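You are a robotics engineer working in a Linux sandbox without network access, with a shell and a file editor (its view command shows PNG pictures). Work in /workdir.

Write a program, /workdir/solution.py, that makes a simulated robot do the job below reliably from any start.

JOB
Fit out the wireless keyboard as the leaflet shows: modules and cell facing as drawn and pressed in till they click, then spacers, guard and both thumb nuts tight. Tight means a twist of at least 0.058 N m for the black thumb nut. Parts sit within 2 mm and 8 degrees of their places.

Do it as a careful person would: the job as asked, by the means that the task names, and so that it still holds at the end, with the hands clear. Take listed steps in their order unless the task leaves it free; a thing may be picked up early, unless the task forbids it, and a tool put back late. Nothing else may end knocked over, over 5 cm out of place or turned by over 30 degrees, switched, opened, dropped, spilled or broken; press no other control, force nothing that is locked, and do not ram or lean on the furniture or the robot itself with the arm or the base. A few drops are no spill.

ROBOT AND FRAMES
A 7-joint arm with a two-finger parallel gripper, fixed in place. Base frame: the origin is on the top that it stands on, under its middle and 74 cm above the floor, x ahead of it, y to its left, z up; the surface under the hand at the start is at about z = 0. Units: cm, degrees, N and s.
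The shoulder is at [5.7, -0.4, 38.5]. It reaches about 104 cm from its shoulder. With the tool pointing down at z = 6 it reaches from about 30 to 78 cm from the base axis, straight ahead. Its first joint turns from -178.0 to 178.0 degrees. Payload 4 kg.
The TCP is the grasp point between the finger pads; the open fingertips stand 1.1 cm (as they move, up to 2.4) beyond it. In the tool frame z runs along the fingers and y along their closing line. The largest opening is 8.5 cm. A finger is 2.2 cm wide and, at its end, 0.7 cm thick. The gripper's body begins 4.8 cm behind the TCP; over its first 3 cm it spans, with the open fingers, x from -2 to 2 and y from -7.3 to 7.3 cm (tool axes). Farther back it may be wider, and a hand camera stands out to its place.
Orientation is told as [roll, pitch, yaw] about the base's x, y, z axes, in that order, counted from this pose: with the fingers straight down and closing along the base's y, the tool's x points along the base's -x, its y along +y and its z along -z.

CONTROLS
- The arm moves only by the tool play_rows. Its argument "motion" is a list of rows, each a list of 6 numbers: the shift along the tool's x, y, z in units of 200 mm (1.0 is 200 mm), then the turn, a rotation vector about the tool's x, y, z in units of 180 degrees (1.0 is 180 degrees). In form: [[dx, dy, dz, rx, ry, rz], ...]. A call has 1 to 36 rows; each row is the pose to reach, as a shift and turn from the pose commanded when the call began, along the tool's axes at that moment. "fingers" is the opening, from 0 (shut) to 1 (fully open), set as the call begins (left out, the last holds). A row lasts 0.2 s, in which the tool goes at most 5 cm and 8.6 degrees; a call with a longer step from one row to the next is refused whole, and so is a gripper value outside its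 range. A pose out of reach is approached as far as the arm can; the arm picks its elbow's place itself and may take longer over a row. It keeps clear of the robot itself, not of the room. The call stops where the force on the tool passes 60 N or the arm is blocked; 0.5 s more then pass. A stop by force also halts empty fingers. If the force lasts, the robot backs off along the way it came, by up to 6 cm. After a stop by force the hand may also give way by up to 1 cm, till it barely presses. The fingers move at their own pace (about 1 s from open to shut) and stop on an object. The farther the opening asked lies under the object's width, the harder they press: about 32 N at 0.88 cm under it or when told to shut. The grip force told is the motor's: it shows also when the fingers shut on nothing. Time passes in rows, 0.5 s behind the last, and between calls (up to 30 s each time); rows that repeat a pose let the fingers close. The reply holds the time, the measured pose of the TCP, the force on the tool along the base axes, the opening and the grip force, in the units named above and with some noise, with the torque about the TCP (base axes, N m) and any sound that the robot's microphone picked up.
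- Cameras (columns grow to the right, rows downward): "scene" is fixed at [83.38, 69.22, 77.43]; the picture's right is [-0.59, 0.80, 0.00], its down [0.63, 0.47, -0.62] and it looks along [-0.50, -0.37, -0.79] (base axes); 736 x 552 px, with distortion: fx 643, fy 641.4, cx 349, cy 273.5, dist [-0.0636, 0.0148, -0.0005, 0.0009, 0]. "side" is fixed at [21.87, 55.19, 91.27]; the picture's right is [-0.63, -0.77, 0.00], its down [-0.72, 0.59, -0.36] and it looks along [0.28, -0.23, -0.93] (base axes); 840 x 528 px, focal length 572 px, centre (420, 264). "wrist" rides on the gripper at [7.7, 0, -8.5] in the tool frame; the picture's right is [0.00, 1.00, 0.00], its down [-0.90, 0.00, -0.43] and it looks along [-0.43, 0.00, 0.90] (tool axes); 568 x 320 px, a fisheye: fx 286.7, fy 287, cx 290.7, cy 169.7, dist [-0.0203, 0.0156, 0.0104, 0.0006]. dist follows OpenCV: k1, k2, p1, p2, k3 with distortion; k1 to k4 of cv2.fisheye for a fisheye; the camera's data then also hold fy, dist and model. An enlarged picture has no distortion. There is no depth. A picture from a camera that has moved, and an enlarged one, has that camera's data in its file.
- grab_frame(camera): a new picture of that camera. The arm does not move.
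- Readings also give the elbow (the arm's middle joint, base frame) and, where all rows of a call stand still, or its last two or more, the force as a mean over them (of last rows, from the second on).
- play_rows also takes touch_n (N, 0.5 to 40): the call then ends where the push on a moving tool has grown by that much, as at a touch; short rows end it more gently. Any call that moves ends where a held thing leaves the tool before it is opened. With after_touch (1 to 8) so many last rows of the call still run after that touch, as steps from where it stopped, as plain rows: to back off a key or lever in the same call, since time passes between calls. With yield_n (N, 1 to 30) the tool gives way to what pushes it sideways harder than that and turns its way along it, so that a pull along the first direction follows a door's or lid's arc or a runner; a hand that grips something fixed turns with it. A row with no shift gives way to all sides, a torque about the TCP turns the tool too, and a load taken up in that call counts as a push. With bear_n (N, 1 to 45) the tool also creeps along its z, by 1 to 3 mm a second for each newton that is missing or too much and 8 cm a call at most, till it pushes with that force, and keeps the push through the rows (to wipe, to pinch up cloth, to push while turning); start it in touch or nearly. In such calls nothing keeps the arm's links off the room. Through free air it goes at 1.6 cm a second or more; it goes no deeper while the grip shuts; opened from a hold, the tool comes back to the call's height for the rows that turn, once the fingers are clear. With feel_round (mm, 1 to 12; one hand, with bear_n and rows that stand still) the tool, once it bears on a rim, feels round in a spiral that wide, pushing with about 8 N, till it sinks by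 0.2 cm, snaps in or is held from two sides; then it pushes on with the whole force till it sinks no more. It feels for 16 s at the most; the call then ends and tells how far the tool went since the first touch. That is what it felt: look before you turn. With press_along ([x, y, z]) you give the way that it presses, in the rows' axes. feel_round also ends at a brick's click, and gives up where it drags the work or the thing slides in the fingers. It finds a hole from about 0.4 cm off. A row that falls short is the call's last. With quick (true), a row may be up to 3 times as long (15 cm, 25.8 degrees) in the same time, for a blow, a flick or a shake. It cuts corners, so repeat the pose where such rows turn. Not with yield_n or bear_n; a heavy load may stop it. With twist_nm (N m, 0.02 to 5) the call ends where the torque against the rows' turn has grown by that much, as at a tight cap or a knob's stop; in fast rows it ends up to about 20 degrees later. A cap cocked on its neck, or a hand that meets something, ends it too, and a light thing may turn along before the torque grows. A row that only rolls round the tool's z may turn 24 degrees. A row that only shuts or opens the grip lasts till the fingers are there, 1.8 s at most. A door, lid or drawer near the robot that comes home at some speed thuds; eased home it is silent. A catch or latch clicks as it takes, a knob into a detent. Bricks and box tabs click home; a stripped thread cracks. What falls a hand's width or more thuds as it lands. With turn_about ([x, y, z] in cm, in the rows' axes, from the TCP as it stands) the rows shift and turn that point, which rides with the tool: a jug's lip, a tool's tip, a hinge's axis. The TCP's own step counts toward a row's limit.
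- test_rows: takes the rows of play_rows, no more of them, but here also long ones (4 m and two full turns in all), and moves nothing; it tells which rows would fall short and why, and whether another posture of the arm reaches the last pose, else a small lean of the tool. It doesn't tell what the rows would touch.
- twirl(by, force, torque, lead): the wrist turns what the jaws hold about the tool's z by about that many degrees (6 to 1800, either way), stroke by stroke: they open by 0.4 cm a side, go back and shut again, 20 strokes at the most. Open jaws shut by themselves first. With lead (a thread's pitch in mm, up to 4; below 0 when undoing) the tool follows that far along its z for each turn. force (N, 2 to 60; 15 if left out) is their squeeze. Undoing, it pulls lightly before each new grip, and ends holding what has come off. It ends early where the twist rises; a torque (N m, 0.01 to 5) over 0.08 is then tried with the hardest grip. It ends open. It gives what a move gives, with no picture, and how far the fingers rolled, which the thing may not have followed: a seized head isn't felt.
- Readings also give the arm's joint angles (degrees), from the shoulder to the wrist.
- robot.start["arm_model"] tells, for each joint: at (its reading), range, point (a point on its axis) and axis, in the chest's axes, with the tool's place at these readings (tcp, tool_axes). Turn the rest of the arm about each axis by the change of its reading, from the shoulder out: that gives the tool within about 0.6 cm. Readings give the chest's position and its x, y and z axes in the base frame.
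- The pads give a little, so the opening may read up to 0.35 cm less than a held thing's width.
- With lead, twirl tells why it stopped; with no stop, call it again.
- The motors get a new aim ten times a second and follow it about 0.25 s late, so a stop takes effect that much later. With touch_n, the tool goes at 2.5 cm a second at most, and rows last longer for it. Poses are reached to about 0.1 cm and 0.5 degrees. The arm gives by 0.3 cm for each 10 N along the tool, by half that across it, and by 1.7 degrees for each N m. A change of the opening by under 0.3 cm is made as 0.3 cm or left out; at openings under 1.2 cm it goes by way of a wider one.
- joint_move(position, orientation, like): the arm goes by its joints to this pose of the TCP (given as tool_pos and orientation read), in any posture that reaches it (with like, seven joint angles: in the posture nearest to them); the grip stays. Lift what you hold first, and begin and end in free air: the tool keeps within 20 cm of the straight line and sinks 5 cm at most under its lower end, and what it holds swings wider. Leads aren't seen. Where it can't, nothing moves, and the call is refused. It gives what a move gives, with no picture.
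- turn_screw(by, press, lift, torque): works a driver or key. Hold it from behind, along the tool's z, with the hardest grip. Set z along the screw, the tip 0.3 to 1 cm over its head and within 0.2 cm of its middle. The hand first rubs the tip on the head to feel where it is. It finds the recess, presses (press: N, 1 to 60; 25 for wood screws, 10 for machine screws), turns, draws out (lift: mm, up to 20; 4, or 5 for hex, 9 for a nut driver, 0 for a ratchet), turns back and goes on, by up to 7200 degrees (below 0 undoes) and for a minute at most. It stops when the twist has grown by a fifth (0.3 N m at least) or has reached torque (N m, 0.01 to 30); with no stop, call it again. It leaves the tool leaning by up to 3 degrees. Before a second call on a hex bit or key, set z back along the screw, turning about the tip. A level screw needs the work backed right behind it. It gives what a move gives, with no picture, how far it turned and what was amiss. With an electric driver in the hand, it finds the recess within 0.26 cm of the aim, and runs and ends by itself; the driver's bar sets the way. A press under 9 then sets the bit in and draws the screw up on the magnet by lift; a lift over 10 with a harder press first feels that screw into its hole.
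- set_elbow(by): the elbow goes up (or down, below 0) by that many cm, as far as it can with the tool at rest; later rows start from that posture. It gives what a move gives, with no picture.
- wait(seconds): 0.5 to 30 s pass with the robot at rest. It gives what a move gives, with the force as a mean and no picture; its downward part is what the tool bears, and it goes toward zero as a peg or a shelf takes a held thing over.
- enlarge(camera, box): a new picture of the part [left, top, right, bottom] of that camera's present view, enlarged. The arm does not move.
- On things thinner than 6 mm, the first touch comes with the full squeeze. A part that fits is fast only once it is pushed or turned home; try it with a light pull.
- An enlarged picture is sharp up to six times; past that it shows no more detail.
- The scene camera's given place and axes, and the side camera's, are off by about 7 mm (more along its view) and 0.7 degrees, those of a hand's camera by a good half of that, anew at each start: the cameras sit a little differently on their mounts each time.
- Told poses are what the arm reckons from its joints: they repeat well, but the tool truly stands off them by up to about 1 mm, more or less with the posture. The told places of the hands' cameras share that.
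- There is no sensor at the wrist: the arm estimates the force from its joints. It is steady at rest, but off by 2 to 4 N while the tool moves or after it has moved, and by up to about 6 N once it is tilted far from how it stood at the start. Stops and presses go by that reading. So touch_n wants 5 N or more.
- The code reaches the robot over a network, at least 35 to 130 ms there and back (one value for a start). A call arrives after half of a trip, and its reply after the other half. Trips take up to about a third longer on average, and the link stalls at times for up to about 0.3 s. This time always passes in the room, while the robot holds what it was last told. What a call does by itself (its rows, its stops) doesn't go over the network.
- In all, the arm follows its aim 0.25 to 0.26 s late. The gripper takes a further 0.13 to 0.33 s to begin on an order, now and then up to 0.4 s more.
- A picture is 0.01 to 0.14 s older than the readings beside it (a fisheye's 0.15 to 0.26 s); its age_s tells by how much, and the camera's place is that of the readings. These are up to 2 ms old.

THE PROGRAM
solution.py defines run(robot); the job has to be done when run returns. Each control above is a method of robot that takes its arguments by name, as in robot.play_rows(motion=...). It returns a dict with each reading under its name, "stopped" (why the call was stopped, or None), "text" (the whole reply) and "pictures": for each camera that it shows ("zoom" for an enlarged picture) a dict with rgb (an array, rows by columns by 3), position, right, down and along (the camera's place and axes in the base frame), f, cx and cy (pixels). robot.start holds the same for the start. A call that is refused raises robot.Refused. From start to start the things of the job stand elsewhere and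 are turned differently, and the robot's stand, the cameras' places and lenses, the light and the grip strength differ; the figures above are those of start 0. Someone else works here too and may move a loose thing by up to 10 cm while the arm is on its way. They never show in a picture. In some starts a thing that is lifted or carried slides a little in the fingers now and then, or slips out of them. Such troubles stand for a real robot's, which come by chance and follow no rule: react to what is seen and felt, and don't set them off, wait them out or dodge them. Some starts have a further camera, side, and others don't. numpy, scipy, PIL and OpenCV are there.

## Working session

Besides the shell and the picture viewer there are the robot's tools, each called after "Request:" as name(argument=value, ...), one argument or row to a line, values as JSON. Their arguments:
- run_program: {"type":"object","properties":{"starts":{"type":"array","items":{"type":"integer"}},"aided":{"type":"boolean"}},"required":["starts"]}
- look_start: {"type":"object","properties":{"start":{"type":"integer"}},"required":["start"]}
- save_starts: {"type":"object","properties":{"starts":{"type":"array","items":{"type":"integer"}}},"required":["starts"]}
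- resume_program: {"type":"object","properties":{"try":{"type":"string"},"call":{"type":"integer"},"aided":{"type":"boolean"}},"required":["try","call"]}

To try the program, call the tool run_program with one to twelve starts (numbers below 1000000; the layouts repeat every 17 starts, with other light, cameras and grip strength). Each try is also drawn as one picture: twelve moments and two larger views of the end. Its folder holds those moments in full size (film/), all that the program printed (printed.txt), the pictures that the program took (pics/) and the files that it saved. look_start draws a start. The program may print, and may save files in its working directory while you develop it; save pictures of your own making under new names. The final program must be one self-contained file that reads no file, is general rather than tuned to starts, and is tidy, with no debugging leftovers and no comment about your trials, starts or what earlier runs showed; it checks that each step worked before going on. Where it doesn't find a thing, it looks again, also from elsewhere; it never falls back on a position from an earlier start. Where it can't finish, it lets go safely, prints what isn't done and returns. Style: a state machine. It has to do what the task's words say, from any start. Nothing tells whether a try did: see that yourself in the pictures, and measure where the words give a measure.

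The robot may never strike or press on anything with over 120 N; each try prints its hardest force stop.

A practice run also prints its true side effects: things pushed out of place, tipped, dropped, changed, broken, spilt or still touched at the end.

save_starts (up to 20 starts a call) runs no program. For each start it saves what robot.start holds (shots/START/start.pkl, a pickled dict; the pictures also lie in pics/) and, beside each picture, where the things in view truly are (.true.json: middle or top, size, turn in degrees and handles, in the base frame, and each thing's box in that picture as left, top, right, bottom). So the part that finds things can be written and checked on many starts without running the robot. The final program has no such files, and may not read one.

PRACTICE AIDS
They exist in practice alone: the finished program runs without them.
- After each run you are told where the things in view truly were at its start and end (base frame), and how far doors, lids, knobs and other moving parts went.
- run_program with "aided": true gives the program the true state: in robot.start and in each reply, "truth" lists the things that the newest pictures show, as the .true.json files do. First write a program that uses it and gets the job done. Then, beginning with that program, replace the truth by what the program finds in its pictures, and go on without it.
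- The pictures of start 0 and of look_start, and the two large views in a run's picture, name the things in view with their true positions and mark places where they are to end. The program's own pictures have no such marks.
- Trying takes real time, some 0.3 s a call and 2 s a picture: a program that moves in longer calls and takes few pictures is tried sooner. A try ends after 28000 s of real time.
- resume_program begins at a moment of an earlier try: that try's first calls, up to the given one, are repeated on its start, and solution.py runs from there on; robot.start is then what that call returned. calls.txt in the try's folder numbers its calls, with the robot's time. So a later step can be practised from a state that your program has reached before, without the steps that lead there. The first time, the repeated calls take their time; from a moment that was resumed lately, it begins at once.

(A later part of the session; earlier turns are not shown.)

```bash
cd /workdir && cat src/s2_vision.py src/s3_arm.py
```

```text
# ---------------------------------------------------------------- pictures

class View:
    """An enlarged picture and the pose of the camera that took it."""

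    def __init__(self, picture, correction):
        axes = np.array([picture["right"], picture["down"], picture["along"]]).T
        self.told = pose(picture["position"], Rotation.from_matrix(axes).as_matrix())
        self.pose = self.told @ correction
        self.f, self.centre = picture["f"], np.array([picture["cx"], picture["cy"]])
        self.image = cv2.GaussianBlur(picture["rgb"].astype(np.float32), (0, 0), 0.8)
        self.size = np.array(self.image.shape[1::-1])
        self.masks = []

    @property
    def eye(self):
        return self.pose[:3, 3]

    def project(self, points):
        q = (points - self.eye) @ self.pose[:3, :3]
        return q[..., :2] / np.maximum(q[..., 2:], 1e-3) * self.f + self.centre

    def rays(self, pixels):
        flat = (pixels - self.centre) / self.f
        return unit(np.concatenate([flat, np.ones_like(flat[..., :1])], -1) @ self.pose[:3, :3].T)

    def holds(self, pixels, border=3):
        return ((pixels >= border) & (pixels < self.size - border)).all(-1)

    def scale(self, point):
        """Pixels for each cm at that point."""
        return self.f / ((point - self.eye) @ self.pose[:3, 2])

    def sample(self, pixels, blur=0.0):
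        image = cv2.GaussianBlur(self.image, (0, 0), blur) if blur > 0.5 else self.image
        pixels = pixels.astype(np.float32)
        return cv2.remap(image, pixels[..., 0], pixels[..., 1], cv2.INTER_LINEAR, borderMode=cv2.BORDER_REPLICATE)

    def cast(self, shape, T, rays):
        return shape.cast(carry(inverse(T), self.eye), rays @ T[:3, :3])

    def hidden(self, rays, depth):
        """Which rays meet one of the things in front (masks) short of the given depth."""
        covered = np.zeros(len(rays), bool)
        for shape, T in self.masks:
            covered |= self.cast(shape, T, rays)[1] < depth
        return covered


def outline(shape, T, view):
    """The edge points that the view shows: their indices, pixels, normals and the solids on either side."""
    toward = carry(inverse(T), view.eye) - shape.dots
    left, right = (shape.left * toward).sum(1) > 0, (shape.right * toward).sum(1) > 0
    pixels = view.project(carry(T, shape.dots))
    index = np.flatnonzero(np.where(shape.smooth, left != right, left | right) & view.holds(pixels, 5)
                           & (shape.paints[shape.owner] != "unseen"))
    pixels, depth = pixels[index], norm(toward[index])
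    normals = unit(view.project(carry(T, shape.dots[index] + 0.01 * shape.tangents[index])) - pixels)[:, ::-1] * [-1, 1]
    sides = np.zeros((len(index), 2), int)
    if len(index):
        sides = np.stack([view.cast(shape, T, view.rays(pixels + s * normals))[0] for s in (-1.5, 1.5)], 1)
        keep = view.cast(shape, T, view.rays(pixels))[1] > depth - np.where(shape.smooth[index], 0.3, 0.03)
        keep &= (sides == shape.owner[index, None]).any(1)
        for s in (-4, 4):
            keep &= ~view.hidden(view.rays(pixels + s * normals), depth)
        index, pixels, normals, sides = index[keep], pixels[keep], normals[keep], sides[keep]
    return index, pixels, normals, sides


def edge_offsets(view, pixels, normals, reach):
    """Along each normal, the offset of the nearest clear edge and its contrast."""
    steps = np.arange(-np.ceil(reach) - 2, np.ceil(reach) + 3)
    line = pixels[:, None] + normals[:, None] * steps[:, None]
    across = (normals[:, ::-1] * [1, -1])[:, None]
    colour = sum(view.sample(line + w * across) for w in (-2, 0, 2)) / 3
    slope = norm(colour[:, 2:] - colour[:, :-2]) / ((colour[:, 2:] + colour[:, :-2]).mean(2) / 2 + 40)
    before, here, after = slope[:, :-2], slope[:, 1:-1], slope[:, 2:]
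    steps = steps[2:-2]
    merit = np.minimum(here, 0.4) * ((here >= before) & (here > after)) * np.exp(-0.5 * (steps / (0.6 * reach)) ** 2)
    pick = np.arange(len(pixels)), merit.argmax(1)
    fine = 0.5 * (before - after)[pick] / ((before + after - 2 * here)[pick] - 1e-9)
    return steps[pick[1]] + np.clip(fine, -0.5, 0.5), here[pick] * (merit[pick] > 0)


class Fit:
    """A pose laid on the edges in pictures. support is the share of the outline that the pictures bear out."""

    def __init__(self, shape, T, views, reaches=(10, 6, 4, 3, 2), doubt=(1, 1, 1, 20, 20, 20), expected=None):
        expected = T if expected is None else expected
        prior = np.diag(1 / np.square(doubt, dtype=float)) if np.ndim(doubt) == 1 else doubt
        self.pose, self.support, self.certainty = T, 0.0, prior
        for reach in reaches:
            rows = [row for row in (self.equations(shape, view, reach) for view in views) if row]
            if not rows:
                return
            J, offsets, contrast = (np.concatenate(column) for column in zip(*rows))
            clear = np.clip((contrast - 0.02) / 0.08, 0, 1)
            step, pull = np.zeros(6), prior @ gap(self.pose, expected)
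            for width in np.maximum(0.7, 0.6 * reach * 0.75 ** np.arange(6)):
                weights = clear / (1 + ((offsets - J @ step) / width) ** 2) ** 2 / 4
                self.certainty = J.T @ (J * weights[:, None]) + prior
                step = np.linalg.solve(self.certainty, J.T @ (weights * offsets) + pull)
            self.pose = nudged(self.pose, step[:3], step[3:])
            self.support = np.mean(clear * (np.abs(offsets - J @ step) < 1.2))

    def equations(self, shape, view, reach):
        index, pixels, normals, _ = outline(shape, self.pose, view)
        if len(index) < 8:
            return None
        points = carry(self.pose, shape.dots[index])
        shift = np.stack([((view.project(points + 1e-4 * e) - pixels) * normals).sum(1) for e in (X, Y, Z)], 1) / 1e-4
        spin = np.radians(np.cross(points - self.pose[:3, 3], shift))
        return (np.hstack([shift, spin]), *edge_offsets(view, pixels, normals, reach))


def pixel_grid(low, high, step):
    return np.dstack(np.meshgrid(np.arange(low[0], high[0], step), np.arange(low[1], high[1], step)))


def slide_onto(shape, T, view, reach, grain=0.15):
    """Slides a drawing of the shape over the picture by up to reach; gives the pose and how alike they are there."""
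    middle = carry(T, shape.corners.mean(0))
    step = max(2.0, grain * view.scale(middle))
    corners = view.project(carry(T, shape.corners))
    low, high = np.maximum(corners.min(0), 0), np.minimum(corners.max(0), view.size)
    if (high - low).min() < 8 * step:
        return T, 0.0
    grid = pixel_grid(low, high, step)
    rays = view.rays(grid.reshape(-1, 2))
    solid, depth = view.cast(shape, T, rays)
    drawing = np.float32([np.mean(COLOURS[paint]) for paint in shape.paints])[solid].reshape(grid.shape[:2])
    known = (np.isfinite(depth) & ~view.hidden(rays, depth)).reshape(grid.shape[:2]).astype(np.float32)
    margin = int(reach * view.scale(middle) / step) + 1
    seen = view.sample(pixel_grid(low - margin * step, high + margin * step, step), step / 2).mean(2)
    alike = np.nan_to_num(cv2.matchTemplate(seen, drawing, cv2.TM_CCOEFF_NORMED, mask=known), posinf=0, neginf=0)
    _, best, _, at = cv2.minMaxLoc(alike)
    ray = view.rays(view.project(middle) + (np.array(at) - margin) * step)
    return nudged(T, view.eye + ray * (middle - view.eye)[2] / ray[2] - middle), best


# ---------------------------------------------------------------- the arm

HOME = np.diag([-1.0, 1.0, -1.0])
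FULL_OPENING = 8.5
PAD_WIDTH, PAD_THICKNESS, PAD_LENGTH = 2.2, 0.72, 3.75


def tip_depth(opening):
    """How far the fingertips stand beyond the TCP."""
    return np.sqrt(5.71 ** 2 - (opening / 2 - 0.53) ** 2) - 3.285


def finger_boxes(opening):
    """The pads, their backs and the links, as spans along the tool's axes."""
    tip, y = tip_depth(opening), opening / 2
    one = [(span(PAD_WIDTH / 2), (y, y + PAD_THICKNESS), (tip - PAD_LENGTH, tip)),
           (span(0.75), (y + PAD_THICKNESS, y + 1.35), (tip - PAD_LENGTH, tip - 0.55)),
           (span(1.9), (y, y + 1.6), (tip - 7.0, tip - PAD_LENGTH)),
           (span(1.4), (y + 1.6, y + 3.4), (tip - 7.0, tip - PAD_LENGTH))]
    return one + [(x, (-b, -a), z) for x, (a, b), z in one]


HAND_BODY = np.vstack([skin(span(2.0), span(7.5), (-9.6, -4.7), 1.5), rod(3.9, np.arange(-27, -9, 2.0), 12),
                       skin((-5.5, -3.0), span(2.2), (-12.4, -8.2), 1.5), skin((6.3, 9.8), span(1.5), (-11.7, -8.1), 1.2),
                       skin((3.3, 7.8), span(5.0), (-17.2, -13.8), 2.0)])


def finger_points(opening):
    return np.vstack([skin(*spans, 0.3 if k % 4 < 2 else 1.0) for k, spans in enumerate(finger_boxes(opening))])


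class Kinematics:
    def __init__(self, start):
        model, chest = start["arm_model"], pose(start["chest position"], np.array(start["chest axes"]).T)
        self.at, (self.low, self.high) = np.array(model["at"]), np.array(model["range"]).T
        self.points, self.axes = carry(chest, model["point"]), unit(np.array(model["axis"]) @ chest[:3, :3].T)
        self.tool = chest @ pose(model["tcp"], np.array(model["tool_axes"]).T)
        self.wrist = carry(inverse(self.tool), self.points[5])
        self.shoulder = self.points[1]
        self.upper, self.fore = norm(self.points[3] - self.points[1]), norm(self.points[5] - self.points[3])

    def forward(self, q):
        """The tool's pose, and a point on each joint's axis with its direction."""
        T, points, axes = np.eye(4), [], []
        for point, axis, change in zip(self.points, self.axes, q - self.at):
            points.append(T[:3, :3] @ point + T[:3, 3])
            axes.append(T[:3, :3] @ axis)
            R = turn(axis * change)
            T = T @ pose(point - R @ point, R)
        return T @ self.tool, np.array(points), np.array(axes)

    def stretch(self, T):
        """The share of the arm's length that this pose takes up."""
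        return norm(carry(T, self.wrist) - self.shoulder) / (self.upper + self.fore)

    def postures(self, T, swings=(0, 20, -20, 45, -45)):
        """Joint angles for the pose, with the elbow up or swung aside by the third joint."""
        wrist = carry(T, self.wrist)
        out = wrist - self.shoulder
        cosine = (out @ out - self.upper ** 2 - self.fore ** 2) / (2 * self.upper * self.fore)
        if not -0.8 < cosine < 0.95:
            return
        bend = np.degrees(np.arccos(cosine))
        lean = angle(out, Z) - heading([self.upper + self.fore * cosine, self.fore * np.sqrt(1 - cosine ** 2)])
        for swing in swings:
            q = np.array([heading(out), lean, swing, bend, 0, 0, 0])
            for _ in range(12):
                straight, points, axes = self.forward(q)
                if norm(wrist - points[5]) < 0.1:
                    break
                J = np.radians(np.cross(axes, points[5] - points))[[0, 1, 3]].T
                q[[0, 1, 3]] += np.clip(np.linalg.lstsq(J, wrist - points[5], rcond=None)[0], -25, 25)
            else:
                continue
            frame = np.array([np.cross(axes[5], axes[4]), axes[5], axes[4]])
            M = frame @ T[:3, :3] @ straight[:3, :3].T @ frame.T
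            first, middle = heading(M[:2, 2]), angle(M[:, 2], Z)
            last = heading((turn(-Y * middle) @ turn(-Z * first) @ M)[:, 0])
            for ends in ([first, middle, last], [first + 180, -middle, last + 180]):
                angles = wrap(np.r_[q[:4], ends])
                if self.slack(angles) > 3:
                    yield angles

    def slack(self, q):
        return np.minimum(q - self.low, self.high - q).min()

    def links(self, q):
        """The tool's pose, and points along the middle of the upper arm, the forearm and the wrist."""
        T, points, _ = self.forward(q)
        chain = points[[1, 3, 5, 6]]
        return T, np.vstack([np.linspace(a, b, 8) for a, b in zip(chain, chain[1:])])


class Arm:
    """The robot's controls in terms of poses, with its newest readings."""

    def __init__(self, robot):
        self.robot = robot
        self.note(robot.start)

    def note(self, reply):
        self.pose = pose(reply["tool_pos"], Rotation.from_euler("xyz", reply["orientation"], degrees=True).as_matrix() @ HOME)
        self.joints, self.force = np.array(reply["joint angles"]), np.array(reply["force"])
        self.opening, self.grip = reply["opening"], reply["grasp_force"]
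        self.text, self.stopped = reply["text"], reply["stopped"]

    def call(self, control, **arguments):
        try:
            self.note(getattr(self.robot, control)(**arguments))
        except self.robot.Refused as refusal:
            raise Setback(f"{control} was refused: {refusal}")

    def rows(self, steps, opening=None, **options):
        """Plays shifts and turns, given along the base's axes from the present aim."""
        R = self.pose[:3, :3]
        motion = [[float(v) for v in np.r_[step[:3] @ R / 20, step[3:] @ R / 180]] for step in np.asarray(steps, float)]
        if opening is not None:
            options["fingers"] = float(np.clip(opening / FULL_OPENING, 0, 1))
        self.call("play_rows", motion=motion, **options)

    def shift(self, shift, spin=(0, 0, 0), pace=1.5, rest=0, **options):
        """A straight move by at most pace for each row, then rows that stand still."""
        count = int(np.clip(np.ceil(max(norm(shift) / pace, norm(spin) / 6)), 1, 36 - rest))
        shares = np.r_[np.arange(1, count + 1) / count, np.ones(rest)]
        self.rows(shares[:, None] * np.r_[shift, spin], **options)

    def line(self, T, **options):
        step = gap(self.pose, T)
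        self.shift(step[:3], step[3:], **options)

    def swing(self, T, q):
        orientation = Rotation.from_matrix(T[:3, :3] @ HOME).as_euler("xyz", degrees=True)
        self.call("joint_move", position=T[:3, 3].tolist(), orientation=orientation.tolist(), like=q.tolist())

    def fingers(self, opening):
        self.rows(np.zeros((3, 6)), opening=opening)

    def wait(self, seconds=0.5):
        self.call("wait", seconds=seconds)
```

```bash
cd /workdir && cat src/s4_plan.py src/s5_eyes.py dev/collect.py
```

```text
# ---------------------------------------------------------------- moving about

class Room:
    """What stands where, for keeping clear of it."""

    def __init__(self):
        self.things = {"stand": (STAND, np.eye(4))}
        self.table = 0.0

    def clearance(self, points, skip=(), table=True):
        least = points[:, 2].min() - self.table if table else 5.0
        for name, (shape, T) in self.things.items():
            if name not in skip:
                local = carry(inverse(T), points)
                local = local[((local > shape.corners.min(0) - 8) & (local < shape.corners.max(0) + 8)).all(1)]
                if len(local):
                    least = min(least, shape.distance(local).min())
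        return least

    def in_sight(self, eye, points, skip=()):
        rays = unit(points - eye)
        return all((shape.cast(carry(inverse(T), eye), rays @ T[:3, :3])[1] > norm(points - eye) - 0.3).all()
                   for name, (shape, T) in self.things.items() if name not in skip)


class Pilot:
    """Takes the hand from one free pose to another."""

    def __init__(self, arm, kinematics, room):
        self.arm, self.kinematics, self.room = arm, kinematics, room
        self.load = np.zeros((0, 3))
        self.hub = None

    def hand(self):
        fingers = [skin(*spans, 1.5) for spans in finger_boxes(self.arm.opening)]
        return np.vstack([HAND_BODY, self.load] + fingers)

    def posture(self, T, near=None, slack=6):
        """The best joint angles for the pose that keep the arm off the room, or None."""
        def cost(q):
            travel = 0 if near is None else 0.15 * np.abs(q - near).max()
            return abs(q[2]) + 0.5 * abs(q[4]) + 2 * max(0, 25 - abs(q[5])) + 2 * max(0, 20 - self.kinematics.slack(q)) + travel

        for q in sorted(self.kinematics.postures(T), key=cost):
            if self.kinematics.slack(q) > slack and self.room.clearance(self.kinematics.links(q)[1], ("stand",)) > 6:
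                return q
        return None

    def passable(self, a, b, hand, margin):
        """Whether the joints may run evenly from a to b."""
        start, end = self.kinematics.forward(a)[0][:3, 3], self.kinematics.forward(b)[0][:3, 3]
        for share in np.linspace(0, 1, int(np.abs(b - a)[:6].max() / 2 + abs(b - a)[6] / 8) + 3)[1:-1]:
            T, links = self.kinematics.links(a + (b - a) * share)
            if T[2, 3] < min(start[2], end[2]) - 4 or norm(T[:3, 3] - start - (end - start) * share) > 18:
                return False
            if self.room.clearance(carry(T, hand)) < margin or self.room.clearance(links, ("stand",)) < 5.5:
                return False
        return True

    def raised(self, T, q, height):
        """A pose that much higher, drawn in toward the shoulder if need be, with its posture."""
        inward = unit((self.kinematics.shoulder - T[:3, 3]) * [1, 1, 0])
        for pull in (0, 3, 7):
            higher = nudged(T, Z * height + inward * pull)
            options = list(self.kinematics.postures(higher, (q[2],)))
            if options:
                return [(higher, min(options, key=lambda o: np.abs(o - q).max()))]
        return []

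    def routes(self, T, q):
        here, now = self.arm.pose, self.arm.joints
        yield []
        for height in (4, 9, 16):
            leave, arrive = self.raised(here, now, height), self.raised(T, q, height)
            yield from (arrive, leave, leave + arrive)
        for height, share in itertools.product((0, 6, 14, 24), (0.5, 0, 1) if self.hub is not None else ()):
            middle = self.hub.copy()
            middle[6] = now[6] + (q[6] - now[6]) * share
            yield self.raised(here, now, height) * (height > 0) + [(self.kinematics.forward(middle)[0], middle)] \
                + self.raised(T, q, height) * (height > 0)

    def travel(self, T, q=None):
        q = self.posture(T, self.arm.joints) if q is None else q
        if q is None:
            raise Setback("a pose is out of reach")
        hand = self.hand()
        margin = min(2.0, 0.7 * min(self.room.clearance(carry(end, hand)) for end in (self.arm.pose, T)))
        for route in self.routes(T, q):
            stops = [self.arm.joints] + [angles for _, angles in route] + [q]
            if all(self.passable(a, b, hand, margin) for a, b in zip(stops, stops[1:])):
                for stop in route + [(T, q)]:
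                    self.arm.swing(*stop)
                    if self.arm.stopped or norm(gap(self.arm.pose, stop[0])[:3]) > 1:
                        raise Setback(f"the arm did not arrive: {self.arm.stopped}")
                return
        raise Setback("there is no free way to a pose")


# ---------------------------------------------------------------- looking

class Eyes:
    """Aims the cameras, and learns how they truly sit on their mounts."""

    def __init__(self, robot, arm, pilot, room):
        self.robot, self.arm, self.pilot, self.room = robot, arm, pilot, room
        self.lenses = robot.start["pictures"]
        self.corrections = {camera: np.eye(4) for camera in self.lenses}
        self.mount = inverse(arm.pose) @ View(self.lenses["wrist"], np.eye(4)).told

    def enlarge(self, camera, corners):
        try:
            picture = self.robot.enlarge(camera=camera, box=[int(round(c)) for c in corners])["pictures"]["zoom"]
        except self.robot.Refused as refusal:
            raise Setback(f"no picture: {refusal}")
        return View(picture, self.corrections[camera])

    def overview(self, camera="scene"):
        return self.enlarge(camera, (0, 0, *self.lenses[camera]["rgb"].shape[1::-1]))

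    def snap(self, point, radius):
        """A picture from the hand of what lies within radius of the point."""
        lens = self.lenses["wrist"]
        size = np.array(lens["rgb"].shape[1::-1])
        local = carry(inverse(self.arm.pose @ self.mount @ self.corrections["wrist"]), point)
        middle = unit(local[:2]) * np.radians(angle(local, Z)) * lens["f"] + [lens["cx"], lens["cy"]]
        half = np.clip(lens["f"] * np.arctan(radius / norm(local)), 47, size.min() / 2)
        middle = np.clip(middle, half, size - half)
        view = self.enlarge("wrist", np.r_[middle - half, middle + half])
        fingers = Shape([("black", box(*spans)) for spans in finger_boxes(self.arm.opening)], 10)
        view.masks = [(fingers, self.arm.pose)]
        return view

    def stance(self, point, R, distance, up=0.0, aside=0.0):
        """The hand's pose from which the point appears that many degrees off the picture's middle."""
        sight = self.mount[:3, :3] @ turn([up, aside, 0]) @ Z
        return pose(point - R @ (self.mount[:3, 3] + sight * distance), R)

    def look(self, point, radius, distance=19.0, unlike=(), slope=(24, 44), apart=65, skip=()):
        """Goes to the handiest place that shows the point, from a side unlike that of the views given."""
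        hand, options = self.pilot.hand(), []
        offsets = list(itertools.product((4, 15), (0, -18, 18))) if radius < 0.3 * distance else [(4, 0)]
        for azimuth, pitch, (up, aside) in itertools.product(range(0, 360, 20), (-15, 0, 15, 30, 50), offsets):
            T = self.stance(point, hand_axes(azimuth, pitch), distance, up, aside)
            back = carry(T, self.mount[:3, 3]) - point
            if slope[0] <= angle(back, Z) <= slope[1] and 0.38 < self.pilot.kinematics.stretch(T) < 0.98 \
                    and all(abs(wrap(heading(back) - heading(view.eye - point))) >= apart for view in unlike):
                step = gap(self.arm.pose, T)
                options.append((norm(step[3:]) + 2 * norm(step[:3]) + abs(pitch), T, point + back))
        best = []
        for _, T, eye in sorted(options, key=lambda option: option[0]):
            if self.room.in_sight(eye, point[None], skip) and self.room.clearance(carry(T, hand)) > 2:
                q = self.pilot.posture(T, self.arm.joints)
                if q is not None:
                    best.append((np.abs(q - self.arm.joints).max() + abs(q[2]), T, q))
                    if len(best) == 6:
                        break
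        if not best:
            raise Setback("there is no place to look from")
        self.pilot.travel(*min(best, key=lambda option: option[0])[1:])
        return self.snap(point, radius)

    def find_board(self, camera):
        """The kit's rough pose, from the green of the board round the keyboard."""
        view, step = self.overview(camera), 0.5
        ground = pixel_grid((-30, -100), (125, 125), step)
        red, green, blue = np.moveaxis(view.image + 8, 2, 0)
        pixels = view.project(np.dstack([ground, np.full(ground.shape[:2], BOARD_TOP)])).astype(np.float32)
        greenness = np.where((green > 1.2 * red) & (green > 1.02 * blue), 1, -1).astype(np.float32)
        seen = cv2.remap(greenness, pixels[..., 0], pixels[..., 1], cv2.INTER_LINEAR)
        patch, best = pixel_grid((-36, -36), (36.1, 36.1), step), (-np.inf, None)
        for yaw in range(0, 360, 2):
            x, y = np.moveaxis(patch @ turn(Z * yaw)[:2, :2], 2, 0)
            x = np.abs(x)
            expected = 2.0 * ((x < 29) & (np.abs(y) < 11.5)) - ((x < 32) & (np.abs(y) < 14.5))
            expected[(x < 11) & (y > -11.5) & (y < 2.8)] = -1
            expected[(x < 11) & (y > 5) & (y < 12)] = 0
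            _, score, _, at = cv2.minMaxLoc(cv2.matchTemplate(seen, np.float32(expected / np.abs(expected).sum()), cv2.TM_CCORR))
            if score > best[0]:
                best = score, pose([*(ground[at[1], at[0]] + 36), 0], turn(Z * yaw))
        if best[0] < 0.45:
            raise Setback(f"the {camera} camera does not show the kit board")
        return best[1]

    def calibrate(self, kit):
        """Views the keyboard from several sides; that gives both its pose and the hand camera's true mount."""
        yaw, sightings = heading(kit[:3, 0]), []
        stances = [(-90, 0, 30)] + [(azimuth, pitch, 21) for azimuth, pitch in
                                    ((-90, -22), (-30, 0), (30, 0), (90, 0), (150, 0), (180, -20), (-150, 0), (-90, 45))]
        while stances:
            middle = carry(kit, [0, ROW, DECK])
            poses = [self.stance(middle, hand_axes(yaw + azimuth, pitch), distance, 6) for azimuth, pitch, distance in stances]
            postures = [self.pilot.posture(T, self.arm.joints) for T in poses]
            k = int(np.argmin([np.inf if q is None else abs(q - self.arm.joints).max() for q in postures])) if sightings else 0
            stances.pop(k)
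            if postures[k] is None or self.room.clearance(carry(poses[k], self.pilot.hand())) < 2:
                continue
            self.pilot.travel(poses[k], postures[k])
            view = self.snap(middle, 8.5 if sightings else 15)
            rough, alike = slide_onto(KEYBOARD, kit, view, 2 if sightings else 7)
            fit = Fit(KEYBOARD, rough, [view], (10, 8, 6, 4, 3, 2), (1, 1, 1, 2, 2, 4))
            print("calib", round(alike, 2), round(fit.support, 2), fit.pose[:3, 3].round(2), self.arm.joints)
            if alike > 0.4 and fit.support > 0.4:
                kit = kit if sightings else level(fit.pose, 0)
                sightings.append((view, fit))
        if len(sightings) < 5:
            raise Setback("the keyboard was not made out from enough sides")
        return self.solve_mount(sightings, kit)

    def solve_mount(self, sightings, kit):
        play = np.diag(np.square([0.03, 0.03, 0.03, 0.06, 0.06, 0.06]))
        weights = [np.linalg.cholesky(np.linalg.inv(np.linalg.inv(fit.certainty) + play)).T for _, fit in sightings]

        def unpack(x):
            return pose(x[:3], turn(x[3:6])), nudged(kit, x[6:9], Z * x[9])

        def errors(x):
            correction, true_kit = unpack(x)
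            return np.concatenate([W @ gap(view.told @ correction @ inverse(view.pose) @ fit.pose, true_kit)
                                   for W, (view, fit) in zip(weights, sightings)] + [x[:6] / 0.5, [unpack(x)[1][2, 3] / 0.1]])

        solved = least_squares(errors, np.zeros(10), loss="soft_l1")
        print("mount", solved.x.round(3), np.abs(solved.fun).max().round(1), solved.fun.std().round(2))
        self.corrections["wrist"], kit = unpack(solved.x)
        return kit

import pickle,time
np.set_printoptions(precision=3,suppress=True,linewidth=200)
def run(robot):
    arm=Arm(robot); kin=Kinematics(robot.start); room=Room(); pilot=Pilot(arm,kin,room); eyes=Eyes(robot,arm,pilot,room)
    log=[]; tag=['']; truth={}
    for t in robot.start['truth']: truth[t['name']+str(t['centre'])]=t
    orig=robot.enlarge
    class Wrap:
        Refused=robot.Refused
        def enlarge(s,**kw):
            r=orig(**kw); p=dict(r['pictures']['zoom']); p['rgb']=cv2.imencode('.png',p['rgb'])[1]
            log.append(dict(tag=tag[0],cam=kw['camera'],pic=p,tool=arm.pose.copy(),opening=arm.opening,q=arm.joints,truth=r['truth']))
            for t in r['truth']:
                if not any(o['name']==t['name'] and norm(np.array(o['centre'])-t['centre'])<0.5 for o in truth.values()): truth[t['name']+str(t['centre'])]=t; print('NEW',t['name'],t['centre'])
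            return r
    eyes.robot=Wrap()
    tag[0]='scene'; kit=eyes.find_board('scene')
    def furnish(kit): room.things.update(fixtures=(FIXTURES,kit),keyboard=(KEYBOARD,kit),leaflet=(LEAFLET_ZONE,kit))
    furnish(kit)
    arm.shift(Z*(37-arm.pose[2,3]),pace=3)
    yaw=heading(kit[:3,0])
    T=pose(carry(kit,[0,-4,36]),hand_axes(yaw-90)); pilot.hub=pilot.posture(nudged(T,Z*-8)); pilot.travel(T)
    tag[0]='calib'; kit=eyes.calibrate(kit); furnish(kit); print('kit',kit[:3,3],heading(kit[:3,0]))
    tag[0]='scene2'; eyes.overview('scene')
    tag[0]='fingers'; pilot.travel(pose(carry(kit,[0,-16,12]),hand_axes(yaw-90))); arm.fingers(2.0); eyes.snap(carry(arm.pose,[0,0,1.0]),2.6); arm.fingers(8.5)
    tag[0]='leaflet'; pilot.travel(eyes.stance(carry(kit,[0,19,5]),hand_axes(yaw-90,-22),45,0)); eyes.snap(carry(kit,[0,19,5]),40); eyes.snap(carry(kit,[8,19,5]),9)
    V=[]
    tag[0]='guard'
    for k in range(2): V.append(eyes.look(carry(kit,[0,8.5,2]),12,26,V,apart=40))
    for side,names in ((-1,('blue','red','purple','green cell')),(1,('brass','black'))):
        V=[]; tag[0]=f'survey{side}'
        for k in range(2):
            try: V.append(eyes.look(carry(kit,[side*22,0,1]),19,38,V,slope=(10,35),apart=50))
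            except Setback as e: print('FAIL survey',side,e)
        for t in list(truth.values()):
            if t['name'].startswith(names):
                V=[]; tag[0]=t
                for k in range(3):
                    t0=time.time()
                    try: V.append(eyes.look(np.array(t['centre']),3.4,19,V,skip=('leaflet',)))
                    except Setback as e: print('FAIL',t['name'],k,e)
    pickle.dump(dict(log=log,kit=kit,corr=eyes.corrections['wrist'],truth=list(truth.values()),mount=eyes.mount),open('data.pkl','wb'))
```

```bash
cd /workdir && cat dev/mont.py dev/vis0.py dev/fit_kb.py && ls runs/008_start10 runs/008_start10/pics | head -80 && cat runs/008_start10/printed.txt
```

```text
import sys,cv2,numpy as np,glob
def mont(files,out,cols=3,size=None):
    L=[cv2.imread(f) if isinstance(f,str) else f for f in files]
    if size: L=[cv2.resize(i,(size,int(i.shape[0]*size/i.shape[1])),interpolation=cv2.INTER_AREA) for i in L]
    H=max(i.shape[0] for i in L);W=max(i.shape[1] for i in L)
    rows=(len(L)+cols-1)//cols
    M=np.zeros((rows*H,cols*W,3),np.uint8)
    for k,i in enumerate(L): M[k//cols*H:k//cols*H+i.shape[0],k%cols*W:k%cols*W+i.shape[1]]=i
    cv2.imwrite(out,M)
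if __name__=='__main__':
    run=glob.glob(f'/workdir/runs/{int(sys.argv[1]):03d}_*')[0]
    ids=[]
    for t in sys.argv[2].split(','):
        if '-' in t: a,b=t.split('-'); ids+=list(range(int(a),int(b)+1))
        else: ids.append(int(t))
    al=sorted([f for f in glob.glob(f'{run}/pics/*.png') if '/000_' not in f],key=lambda f:int(f.split('/')[-1].split('_')[0])); fs=[al[i] for i in ids if i<len(al)]
    mont(fs,'/workdir/v/a.png',int(sys.argv[3]) if len(sys.argv)>3 else 3,int(sys.argv[4]) if len(sys.argv)>4 else None)
from scipy.spatial import ConvexHull
def box(x,y,z): return [(a,b,c) for a in x for b in y for c in z]
def ring(r,z,n=24,at=(0,0),phase=0.0):
    a=(np.arange(n)+phase)*2*np.pi/n
    return np.c_[at[0]+r*np.cos(a),at[1]+r*np.sin(a),np.full(n,z)]
def rod(r,z,n=24,at=(0,0)): return np.vstack([ring(r,z[0],n,at),ring(r,z[1],n,at)])
def pm(h,c=0.0): return (c-h,c+h)
class Model:
    def __init__(s,solids,spacing=0.08,like=None):
        s.paint=[p for _,p in solids]; s.pts=[np.array(q,float) for q,_ in solids]
        pl=[];first=[];E=[]
        for k,P in enumerate(s.pts):
            h=ConvexHull(P); eq=h.equations
            first.append(sum(map(len,pl))); pl.append(np.unique(eq.round(6),axis=0))
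            for i,nb in enumerate(h.neighbors):
                for j in nb:
                    c=eq[i,:3]@eq[j,:3]
                    if j>i and c<0.9999:
                        a,b=sorted(set(h.simplices[i])&set(h.simplices[j]))
                        n=max(1,int(np.linalg.norm(P[b]-P[a])/spacing))
                        for t in (np.arange(n)+.5)/n: E.append((k,a,b,t,c>0.85,*eq[i,:3],*eq[j,:3]))
        s.planes=np.vstack(pl).astype(np.float32); s.first=np.array(first)
        E=np.array(E); s.E=E; s.own=E[:,0].astype(int); s.smooth=E[:,4]>0; s.n1=E[:,5:8]; s.n2=E[:,8:11]
        s.X,s.T=s.samples(s.pts)
    def samples(s,pts):
        off=np.cumsum([0]+[len(p) for p in pts])[s.own]; P=np.vstack(pts)
        A=P[off+s.E[:,1].astype(int)];B=P[off+s.E[:,2].astype(int)]
        return A+(B-A)*s.E[:,3:4],(B-A)/np.linalg.norm(B-A,axis=1)[:,None]
    def cast(s,o,d):
        n=s.planes[:,:3]; den=n@d.T.astype(np.float32); den[den==0]=1e-9
        t=(-(n@o+s.planes[:,3])).astype(np.float32)[:,None]/den
        a=np.maximum.reduceat(np.where(den<0,t,-np.inf),s.first); b=np.minimum.reduceat(np.where(den>0,t,np.inf),s.first)
        a[(a>=b)|(a<0)]=np.inf; k=a.argmin(0); t=a.min(0)
        return np.where(np.isfinite(t),k,-1),t
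class View:
    def __init__(s,pic,R,p):
        s.rgb=pic['rgb']; s.f=pic['f']; s.c=np.array([pic['cx'],pic['cy']]); s.R=R; s.p=p; s.img=cv2.GaussianBlur(s.rgb.astype(np.float32),(0,0),0.7)
    def project(s,X):
        q=(X-s.p)@s.R; return q[...,:2]/q[...,2:]*s.f+s.c
    def rays(s,uv):
        d=np.concatenate([(uv-s.c)/s.f,np.ones(uv.shape[:-1]+(1,))],-1)@s.R.T
        return d/np.linalg.norm(d,axis=-1,keepdims=True)
def visible(m,v,R,p):
    o=R.T@(v.p-p); d=o-m.X; f1=(m.n1*d).sum(1)>0; f2=(m.n2*d).sum(1)>0
    i=np.flatnonzero(np.where(m.smooth,f1!=f2,f1|f2))
    W=m.X[i]@R.T+p; uv=v.project(W); t=v.project(W+m.T[i]@R.T*0.01)-uv
    n=np.c_[-t[:,1],t[:,0]]/(np.linalg.norm(t,axis=1)[:,None]+1e-12)
    k=(uv>4).all(1)&(uv<np.array(v.rgb.shape[1::-1])-5).all(1); i,uv,n=i[k],uv[k],n[k]
    if not len(i): return i,uv,n,i,i
    dist=np.linalg.norm(d[i],axis=1)
    _,t0=m.cast(o,-d[i]/dist[:,None])
    a,_=m.cast(o,v.rays(uv-1.5*n)@R); b,_=m.cast(o,v.rays(uv+1.5*n)@R)
    k=(t0>dist-np.where(m.smooth[i],0.3,0.03))&((a==m.own[i])|(b==m.own[i]))
    return i[k],uv[k],n[k],a[k],b[k]
def search(v,uv,n,L):
    s=np.arange(-L-2,L+3,1.0); tg=n[:,::-1]*[1,-1]
    pr=0
    for w in (-1.5,0,1.5):
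        q=(uv[:,None]+n[:,None]*s[None,:,None]+tg[:,None]*w).astype(np.float32)
        pr=pr+cv2.remap(v.img,q[...,0],q[...,1],cv2.INTER_LINEAR,borderMode=cv2.BORDER_REPLICATE)/3
    g=np.linalg.norm(pr[:,2:]-pr[:,:-2],axis=2)/((pr[:,2:]+pr[:,:-2]).mean(2)/2+40)
    c=g[:,1:-1]; pk=(c>=g[:,:-2])&(c>g[:,2:]); s=s[2:-2]
    sc=np.where(pk,np.minimum(c,0.5),0)*np.exp(-0.5*(s/(0.6*L))**2)
    j=sc.argmax(1); r=np.arange(len(j)); a,b,c=g[r,j],g[r,j+1],g[r,j+2]
    return s[j]+np.clip(0.5*(a-c)/(a-2*b+c-1e-9),-.5,.5),np.where(sc[r,j]>0,b,0)
def overlay(m,v,R,p,z=2,crop=None):
    i,uv,n,a,b=visible(m,v,R,p)
    im=cv2.resize(np.ascontiguousarray((255*(v.rgb/255.)**0.65).astype(np.uint8)[...,::-1]),None,fx=z,fy=z,interpolation=cv2.INTER_CUBIC)
    for q in (uv+.5)*z-.5: cv2.circle(im,(int(round(q[0]*16)),int(round(q[1]*16))),12,(0,255,255),-1,cv2.LINE_AA,4)
    if crop and len(uv):
        c=((uv.min(0)+uv.max(0))/2*z).astype(int); c=np.clip(c,crop//2,np.array(im.shape[1::-1])-crop//2); im=im[c[1]-crop//2:c[1]+crop//2,c[0]-crop//2:c[0]+crop//2]
    return im
def fit_shape(build,par,free,groups,Ls=(12,8,5,3,3,2),spacing=0.08,viewsig=(0.03,0.05),tilt=1e3,skip=(),prior=0.1):
    """groups: list of [views,R,p]; fits shape, poses and small per-view corrections"""
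    par=dict(par); par0=dict(par); nv=sum(len(g[0]) for g in groups); corr=np.zeros((nv,6))
    for L in Ls:
        m=Model(build(par),spacing); dX=[]
        for k in free:
            q=dict(par); q[k]+=1e-3; dX.append((m.samples([np.array(a,float) for a,_ in build(q)])[0]-m.X)/1e-3)
        nf=len(free); N=nf+6*len(groups)+6*nv; Js=[];rs=[];ws=[]; vi=0
        for gi,(views,R,p) in enumerate(groups):
            for v in views:
                i,uv,n,a,b=visible(m,v,R,p)
                k=np.array([m.paint[o] not in skip for o in m.own[i]],bool); i,uv,n=i[k],uv[k],n[k]
                if len(i):
                    e,g=search(v,uv,n,L); W=m.X[i]@R.T+p
                    G=np.stack([((v.project(W+np.eye(3)[k]*1e-4)-uv)*n).sum(1)/1e-4 for k in range(3)],1)
                    J=np.zeros((len(i),N))
                    for k in range(nf): J[:,k]=(G*(dX[k][i]@R.T)).sum(1)
                    o=nf+6*gi; J[:,o:o+3]=G; J[:,o+3:o+6]=np.radians(np.cross(W-p,G))
                    o=nf+6*len(groups)+6*vi; J[:,o:o+3]=-G; J[:,o+3:o+6]=-np.radians(np.cross(W-v.p,G))
                    Js.append(J);rs.append(e);ws.append(np.clip((g-0.02)/0.1,0,1))
                vi+=1
        J=np.vstack(Js);r=np.concatenate(rs);w0=np.concatenate(ws)
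        pw=np.r_[np.full(nf,1/prior**2),np.tile([1e-2,1e-2,1e-2,1/tilt**2,1/tilt**2,1e-3],len(groups)),np.tile(np.repeat(1/np.array(viewsig)**2,3),nv)]
        pv=np.r_[[par[k]-par0[k] for k in free],np.concatenate([np.r_[0,0,0,(rvec(rv(np.cross([0,0,1],g[1][:,2])*57.3))[:2] if tilt<100 else [0,0]),0] for g in groups]),corr.ravel()]
        x=np.zeros(N)
        for it in range(8):
            w=w0/(1+((r-J@x)/max(0.5,L*0.5*0.7**it))**2)**2
            H=J.T@(J*w[:,None])+np.diag(pw); x=np.linalg.solve(H,J.T@(w*r)-pw*pv)
        for k,d in zip(free,x): par[k]+=d
        vi=0
        for gi,g in enumerate(groups):
            d=x[nf+6*gi:][:6]; g[2]=g[2]+d[:3]; g[1]=rv(d[3:])@g[1]
            for v in g[0]:
                d=x[nf+6*len(groups)+6*vi:][:6]; v.p=v.p+d[:3]; v.R=rv(d[3:])@v.R; corr[vi]+=d; vi+=1
    sd=np.sqrt(np.diag(np.linalg.inv(H)))[:nf]
    print('inl',(np.abs(r-J@x)<1).mean().round(2),' '.join(f'{k}={par[k]:.3f}'+('?' if s_>0.01 else '') for k,s_ in zip(free,sd)))
    return par,Model(build(par),spacing)
exec(open('/workdir/dev/ortho.py').read().split("if __name__=='__main__':\n    xr")[0])
exec(open('/workdir/dev/vis0.py').read())
import sys; sys.path.insert(0,'/workdir/dev'); from mont import mont
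views=[View(v,v['R'],v['P']) for v in V if v['tag']=='kb']
def build(P):
    S=[(box(pm(10.2),pm(6.35),(-.2,0)),'pcb'),(box(pm(9.6),(-6.2,-.5),(0,1.5)),'keys')]
    for c,nh in (('b',12),('r',6),('p',9)):
        x=P[c+'x']; y=P[c+'y']; h=P['h']
        S.append((box(pm(P[c+'dw'],x),pm(P[c+'dl'],y),(0,.002)),c))
        S.append((box(pm(P[c+'w'],x),pm(P[c+'l'],y),(0,h-P['ch']))+box(pm(P[c+'w']-P['cw'],x),pm(P[c+'l']-P['cw'],y),(h,)),'sock'))
        for sx in (-1,1):
            for k in range(nh): S.append((box(pm(P['hole'],x+sx*P[c+'row']),pm(P['hole'],y+(k-(nh-1)/2)*P['pitch']),(h,h+.002)),'hole'))
    for c in 'lr':
        at=(P[c+'sx'],P[c+'sy'])
        S.append((rod(P['pad'],(0,.002),32,at),'pad'))
        S.append((np.vstack([rod(P['sr'],(0,P['sh1']),16,at),ring(P['tipr'],P['sh'],16,at)]),'stud'))
    x,y=P['cx'],P['cy']
    S.append((box(pm(P['cbw'],x),pm(P['cbl'],y),(0,P['cbh'])),'sock'))
    S.append((box(pm(P['cew'],x),(y+P['ce0'],y+P['ce1']),(0,P['ceh'])),'r'))
    S.append((box(pm(P['cew'],x),(y-P['ce0'],y-P['ce1']),(0,P['ceh'])),'sock'))
    for sx in (-1,1):
        for sy in (-1,1): S.append((box((x+sx*P['k0'],x+sx*P['k1']),pm(P['kl'],y+sy*P['ky']),(0,P['kh'])),'clip'))
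    return S
P=dict(bx=-1.57,by=3.55,rx=2.32,ry=3.55,px=6.0,py=3.55,h=.8,ch=.1,cw=.1,bdw=1.31,bdl=1.93,rdw=1.18,rdl=1.17,pdw=.93,pdl=1.55,bw=1.05,bl=1.67,rw=.92,rl=.92,pw=.67,pl=1.3,brow=.762,rrow=.635,prow=.381,hole=.065,pitch=.254,
 lsx=-9.37,lsy=3.55,rsx=9.37,rsy=3.55,pad=.55,sr=.2,sh1=2.7,sh=2.9,tipr=.08,cx=-5.76,cy=3.55,cbw=.92,cbl=2.82,cbh=.2,cew=.6,ce0=2.55,ce1=2.8,ceh=1.3,k0=.72,k1=.88,kl=.28,ky=1.8,kh=1.1)
g=[[views,rv([0,0,180]),np.array([45,37.4,2.18])]]
P,m=fit_shape(build,P,[k for k in P if k not in('lsx','lsy','rsy')],g,Ls=(10,8,6,5,4,3,3,2,2),spacing=0.15,viewsig=(0.002,0.005),skip=('pcb','keys'),prior=0.15)
print(g[0][2],rvec(g[0][1]@rv([0,0,180])))
mont([overlay(m,views[i],g[0][1],g[0][2],1.5) for i in (8,9,11,16)],'/workdir/v/a.png',2)
runs/008_start10:
calls.txt
data.pkl
film
film.png
pics
printed.txt
solution.py

runs/008_start10/pics:
000_scene.json
000_scene.png
000_side.json
000_side.png
000_wrist.json
000_wrist.png
001_zoom.json
001_zoom.png
006_zoom.json
006_zoom.png
008_zoom.json
008_zoom.png
011_zoom.json
011_zoom.png
013_zoom.json
013_zoom.png
016_zoom.json
016_zoom.png
018_zoom.json
018_zoom.png
021_zoom.json
021_zoom.png
023_zoom.json
023_zoom.png
024_zoom.json
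024_zoom.png
028_zoom.json
028_zoom.png
032_zoom.json
032_zoom.png
033_zoom.json
033_zoom.png
035_zoom.json
035_zoom.png
037_zoom.json
037_zoom.png
040_zoom.json
040_zoom.png
042_zoom.json
042_zoom.png
045_zoom.json
045_zoom.png
047_zoom.json
047_zoom.png
049_zoom.json
049_zoom.png
052_zoom.json
052_zoom.png
054_zoom.json
054_zoom.png
057_zoom.json
057_zoom.png
059_zoom.json
059_zoom.png
062_zoom.json
062_zoom.png
064_zoom.json
064_zoom.png
066_zoom.json
066_zoom.png
069_zoom.json
069_zoom.png
071_zoom.json
071_zoom.png
074_zoom.json
074_zoom.png
076_zoom.json
076_zoom.png
078_zoom.json
078_zoom.png
calib 0.59 0.91 [55.89  8.14  0.34] [  7.5  37.8   0.7  89.   -0.6  53.2 -52.8]
calib 0.6 0.93 [55.77  7.99 -0.01] [ -3.2  58.5  -0.2  68.4 -15.5  70.3 -35.4]
calib 0.69 0.88 [55.81  8.63  0.22] [ 8.3 45.  -0.4 94.1  0.5 40.9  5.1]
calib 0.68 0.87 [55.49  8.94  0.27] [ 7.1 45.2 -1.5 93.6  1.9 41.1 64.4]
calib 0.61 0.93 [54.97  8.8   0.27] [  6.5  45.9  -2.2  92.1   2.4  42.  124.1]
calib 0.7 0.9 [54.86  8.27  0.29] [ -3.9  48.4 -20.9  90.9  22.3  44.9 167.4]
calib 0.68 0.92 [54.93  7.99  0.09] [ -2.5  40.2   0.6 114.9 -54.6  18.4 -81.8]
calib 0.71 0.89 [55.25  7.91  0.31] [  10.4   45.7    2.    92.4   -2.1   41.9 -113.5]
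mount [-0.197  0.146  0.542 -0.408  0.55   0.445 -0.542  0.295 -0.093 -0.168] 3.6 1.25
kit [55.346  8.439 -0.093] 44.89615657478997
NEW green plug [16.3, -35.4, 0.5]
NEW green cable [19.6, -45.7, 0.3]
NEW second keyboard half [4.6, -31.0, 2.1]
NEW green plug [9.2, -42.5, 0.5]
FAIL purple display module 2 there is no place to look from
```

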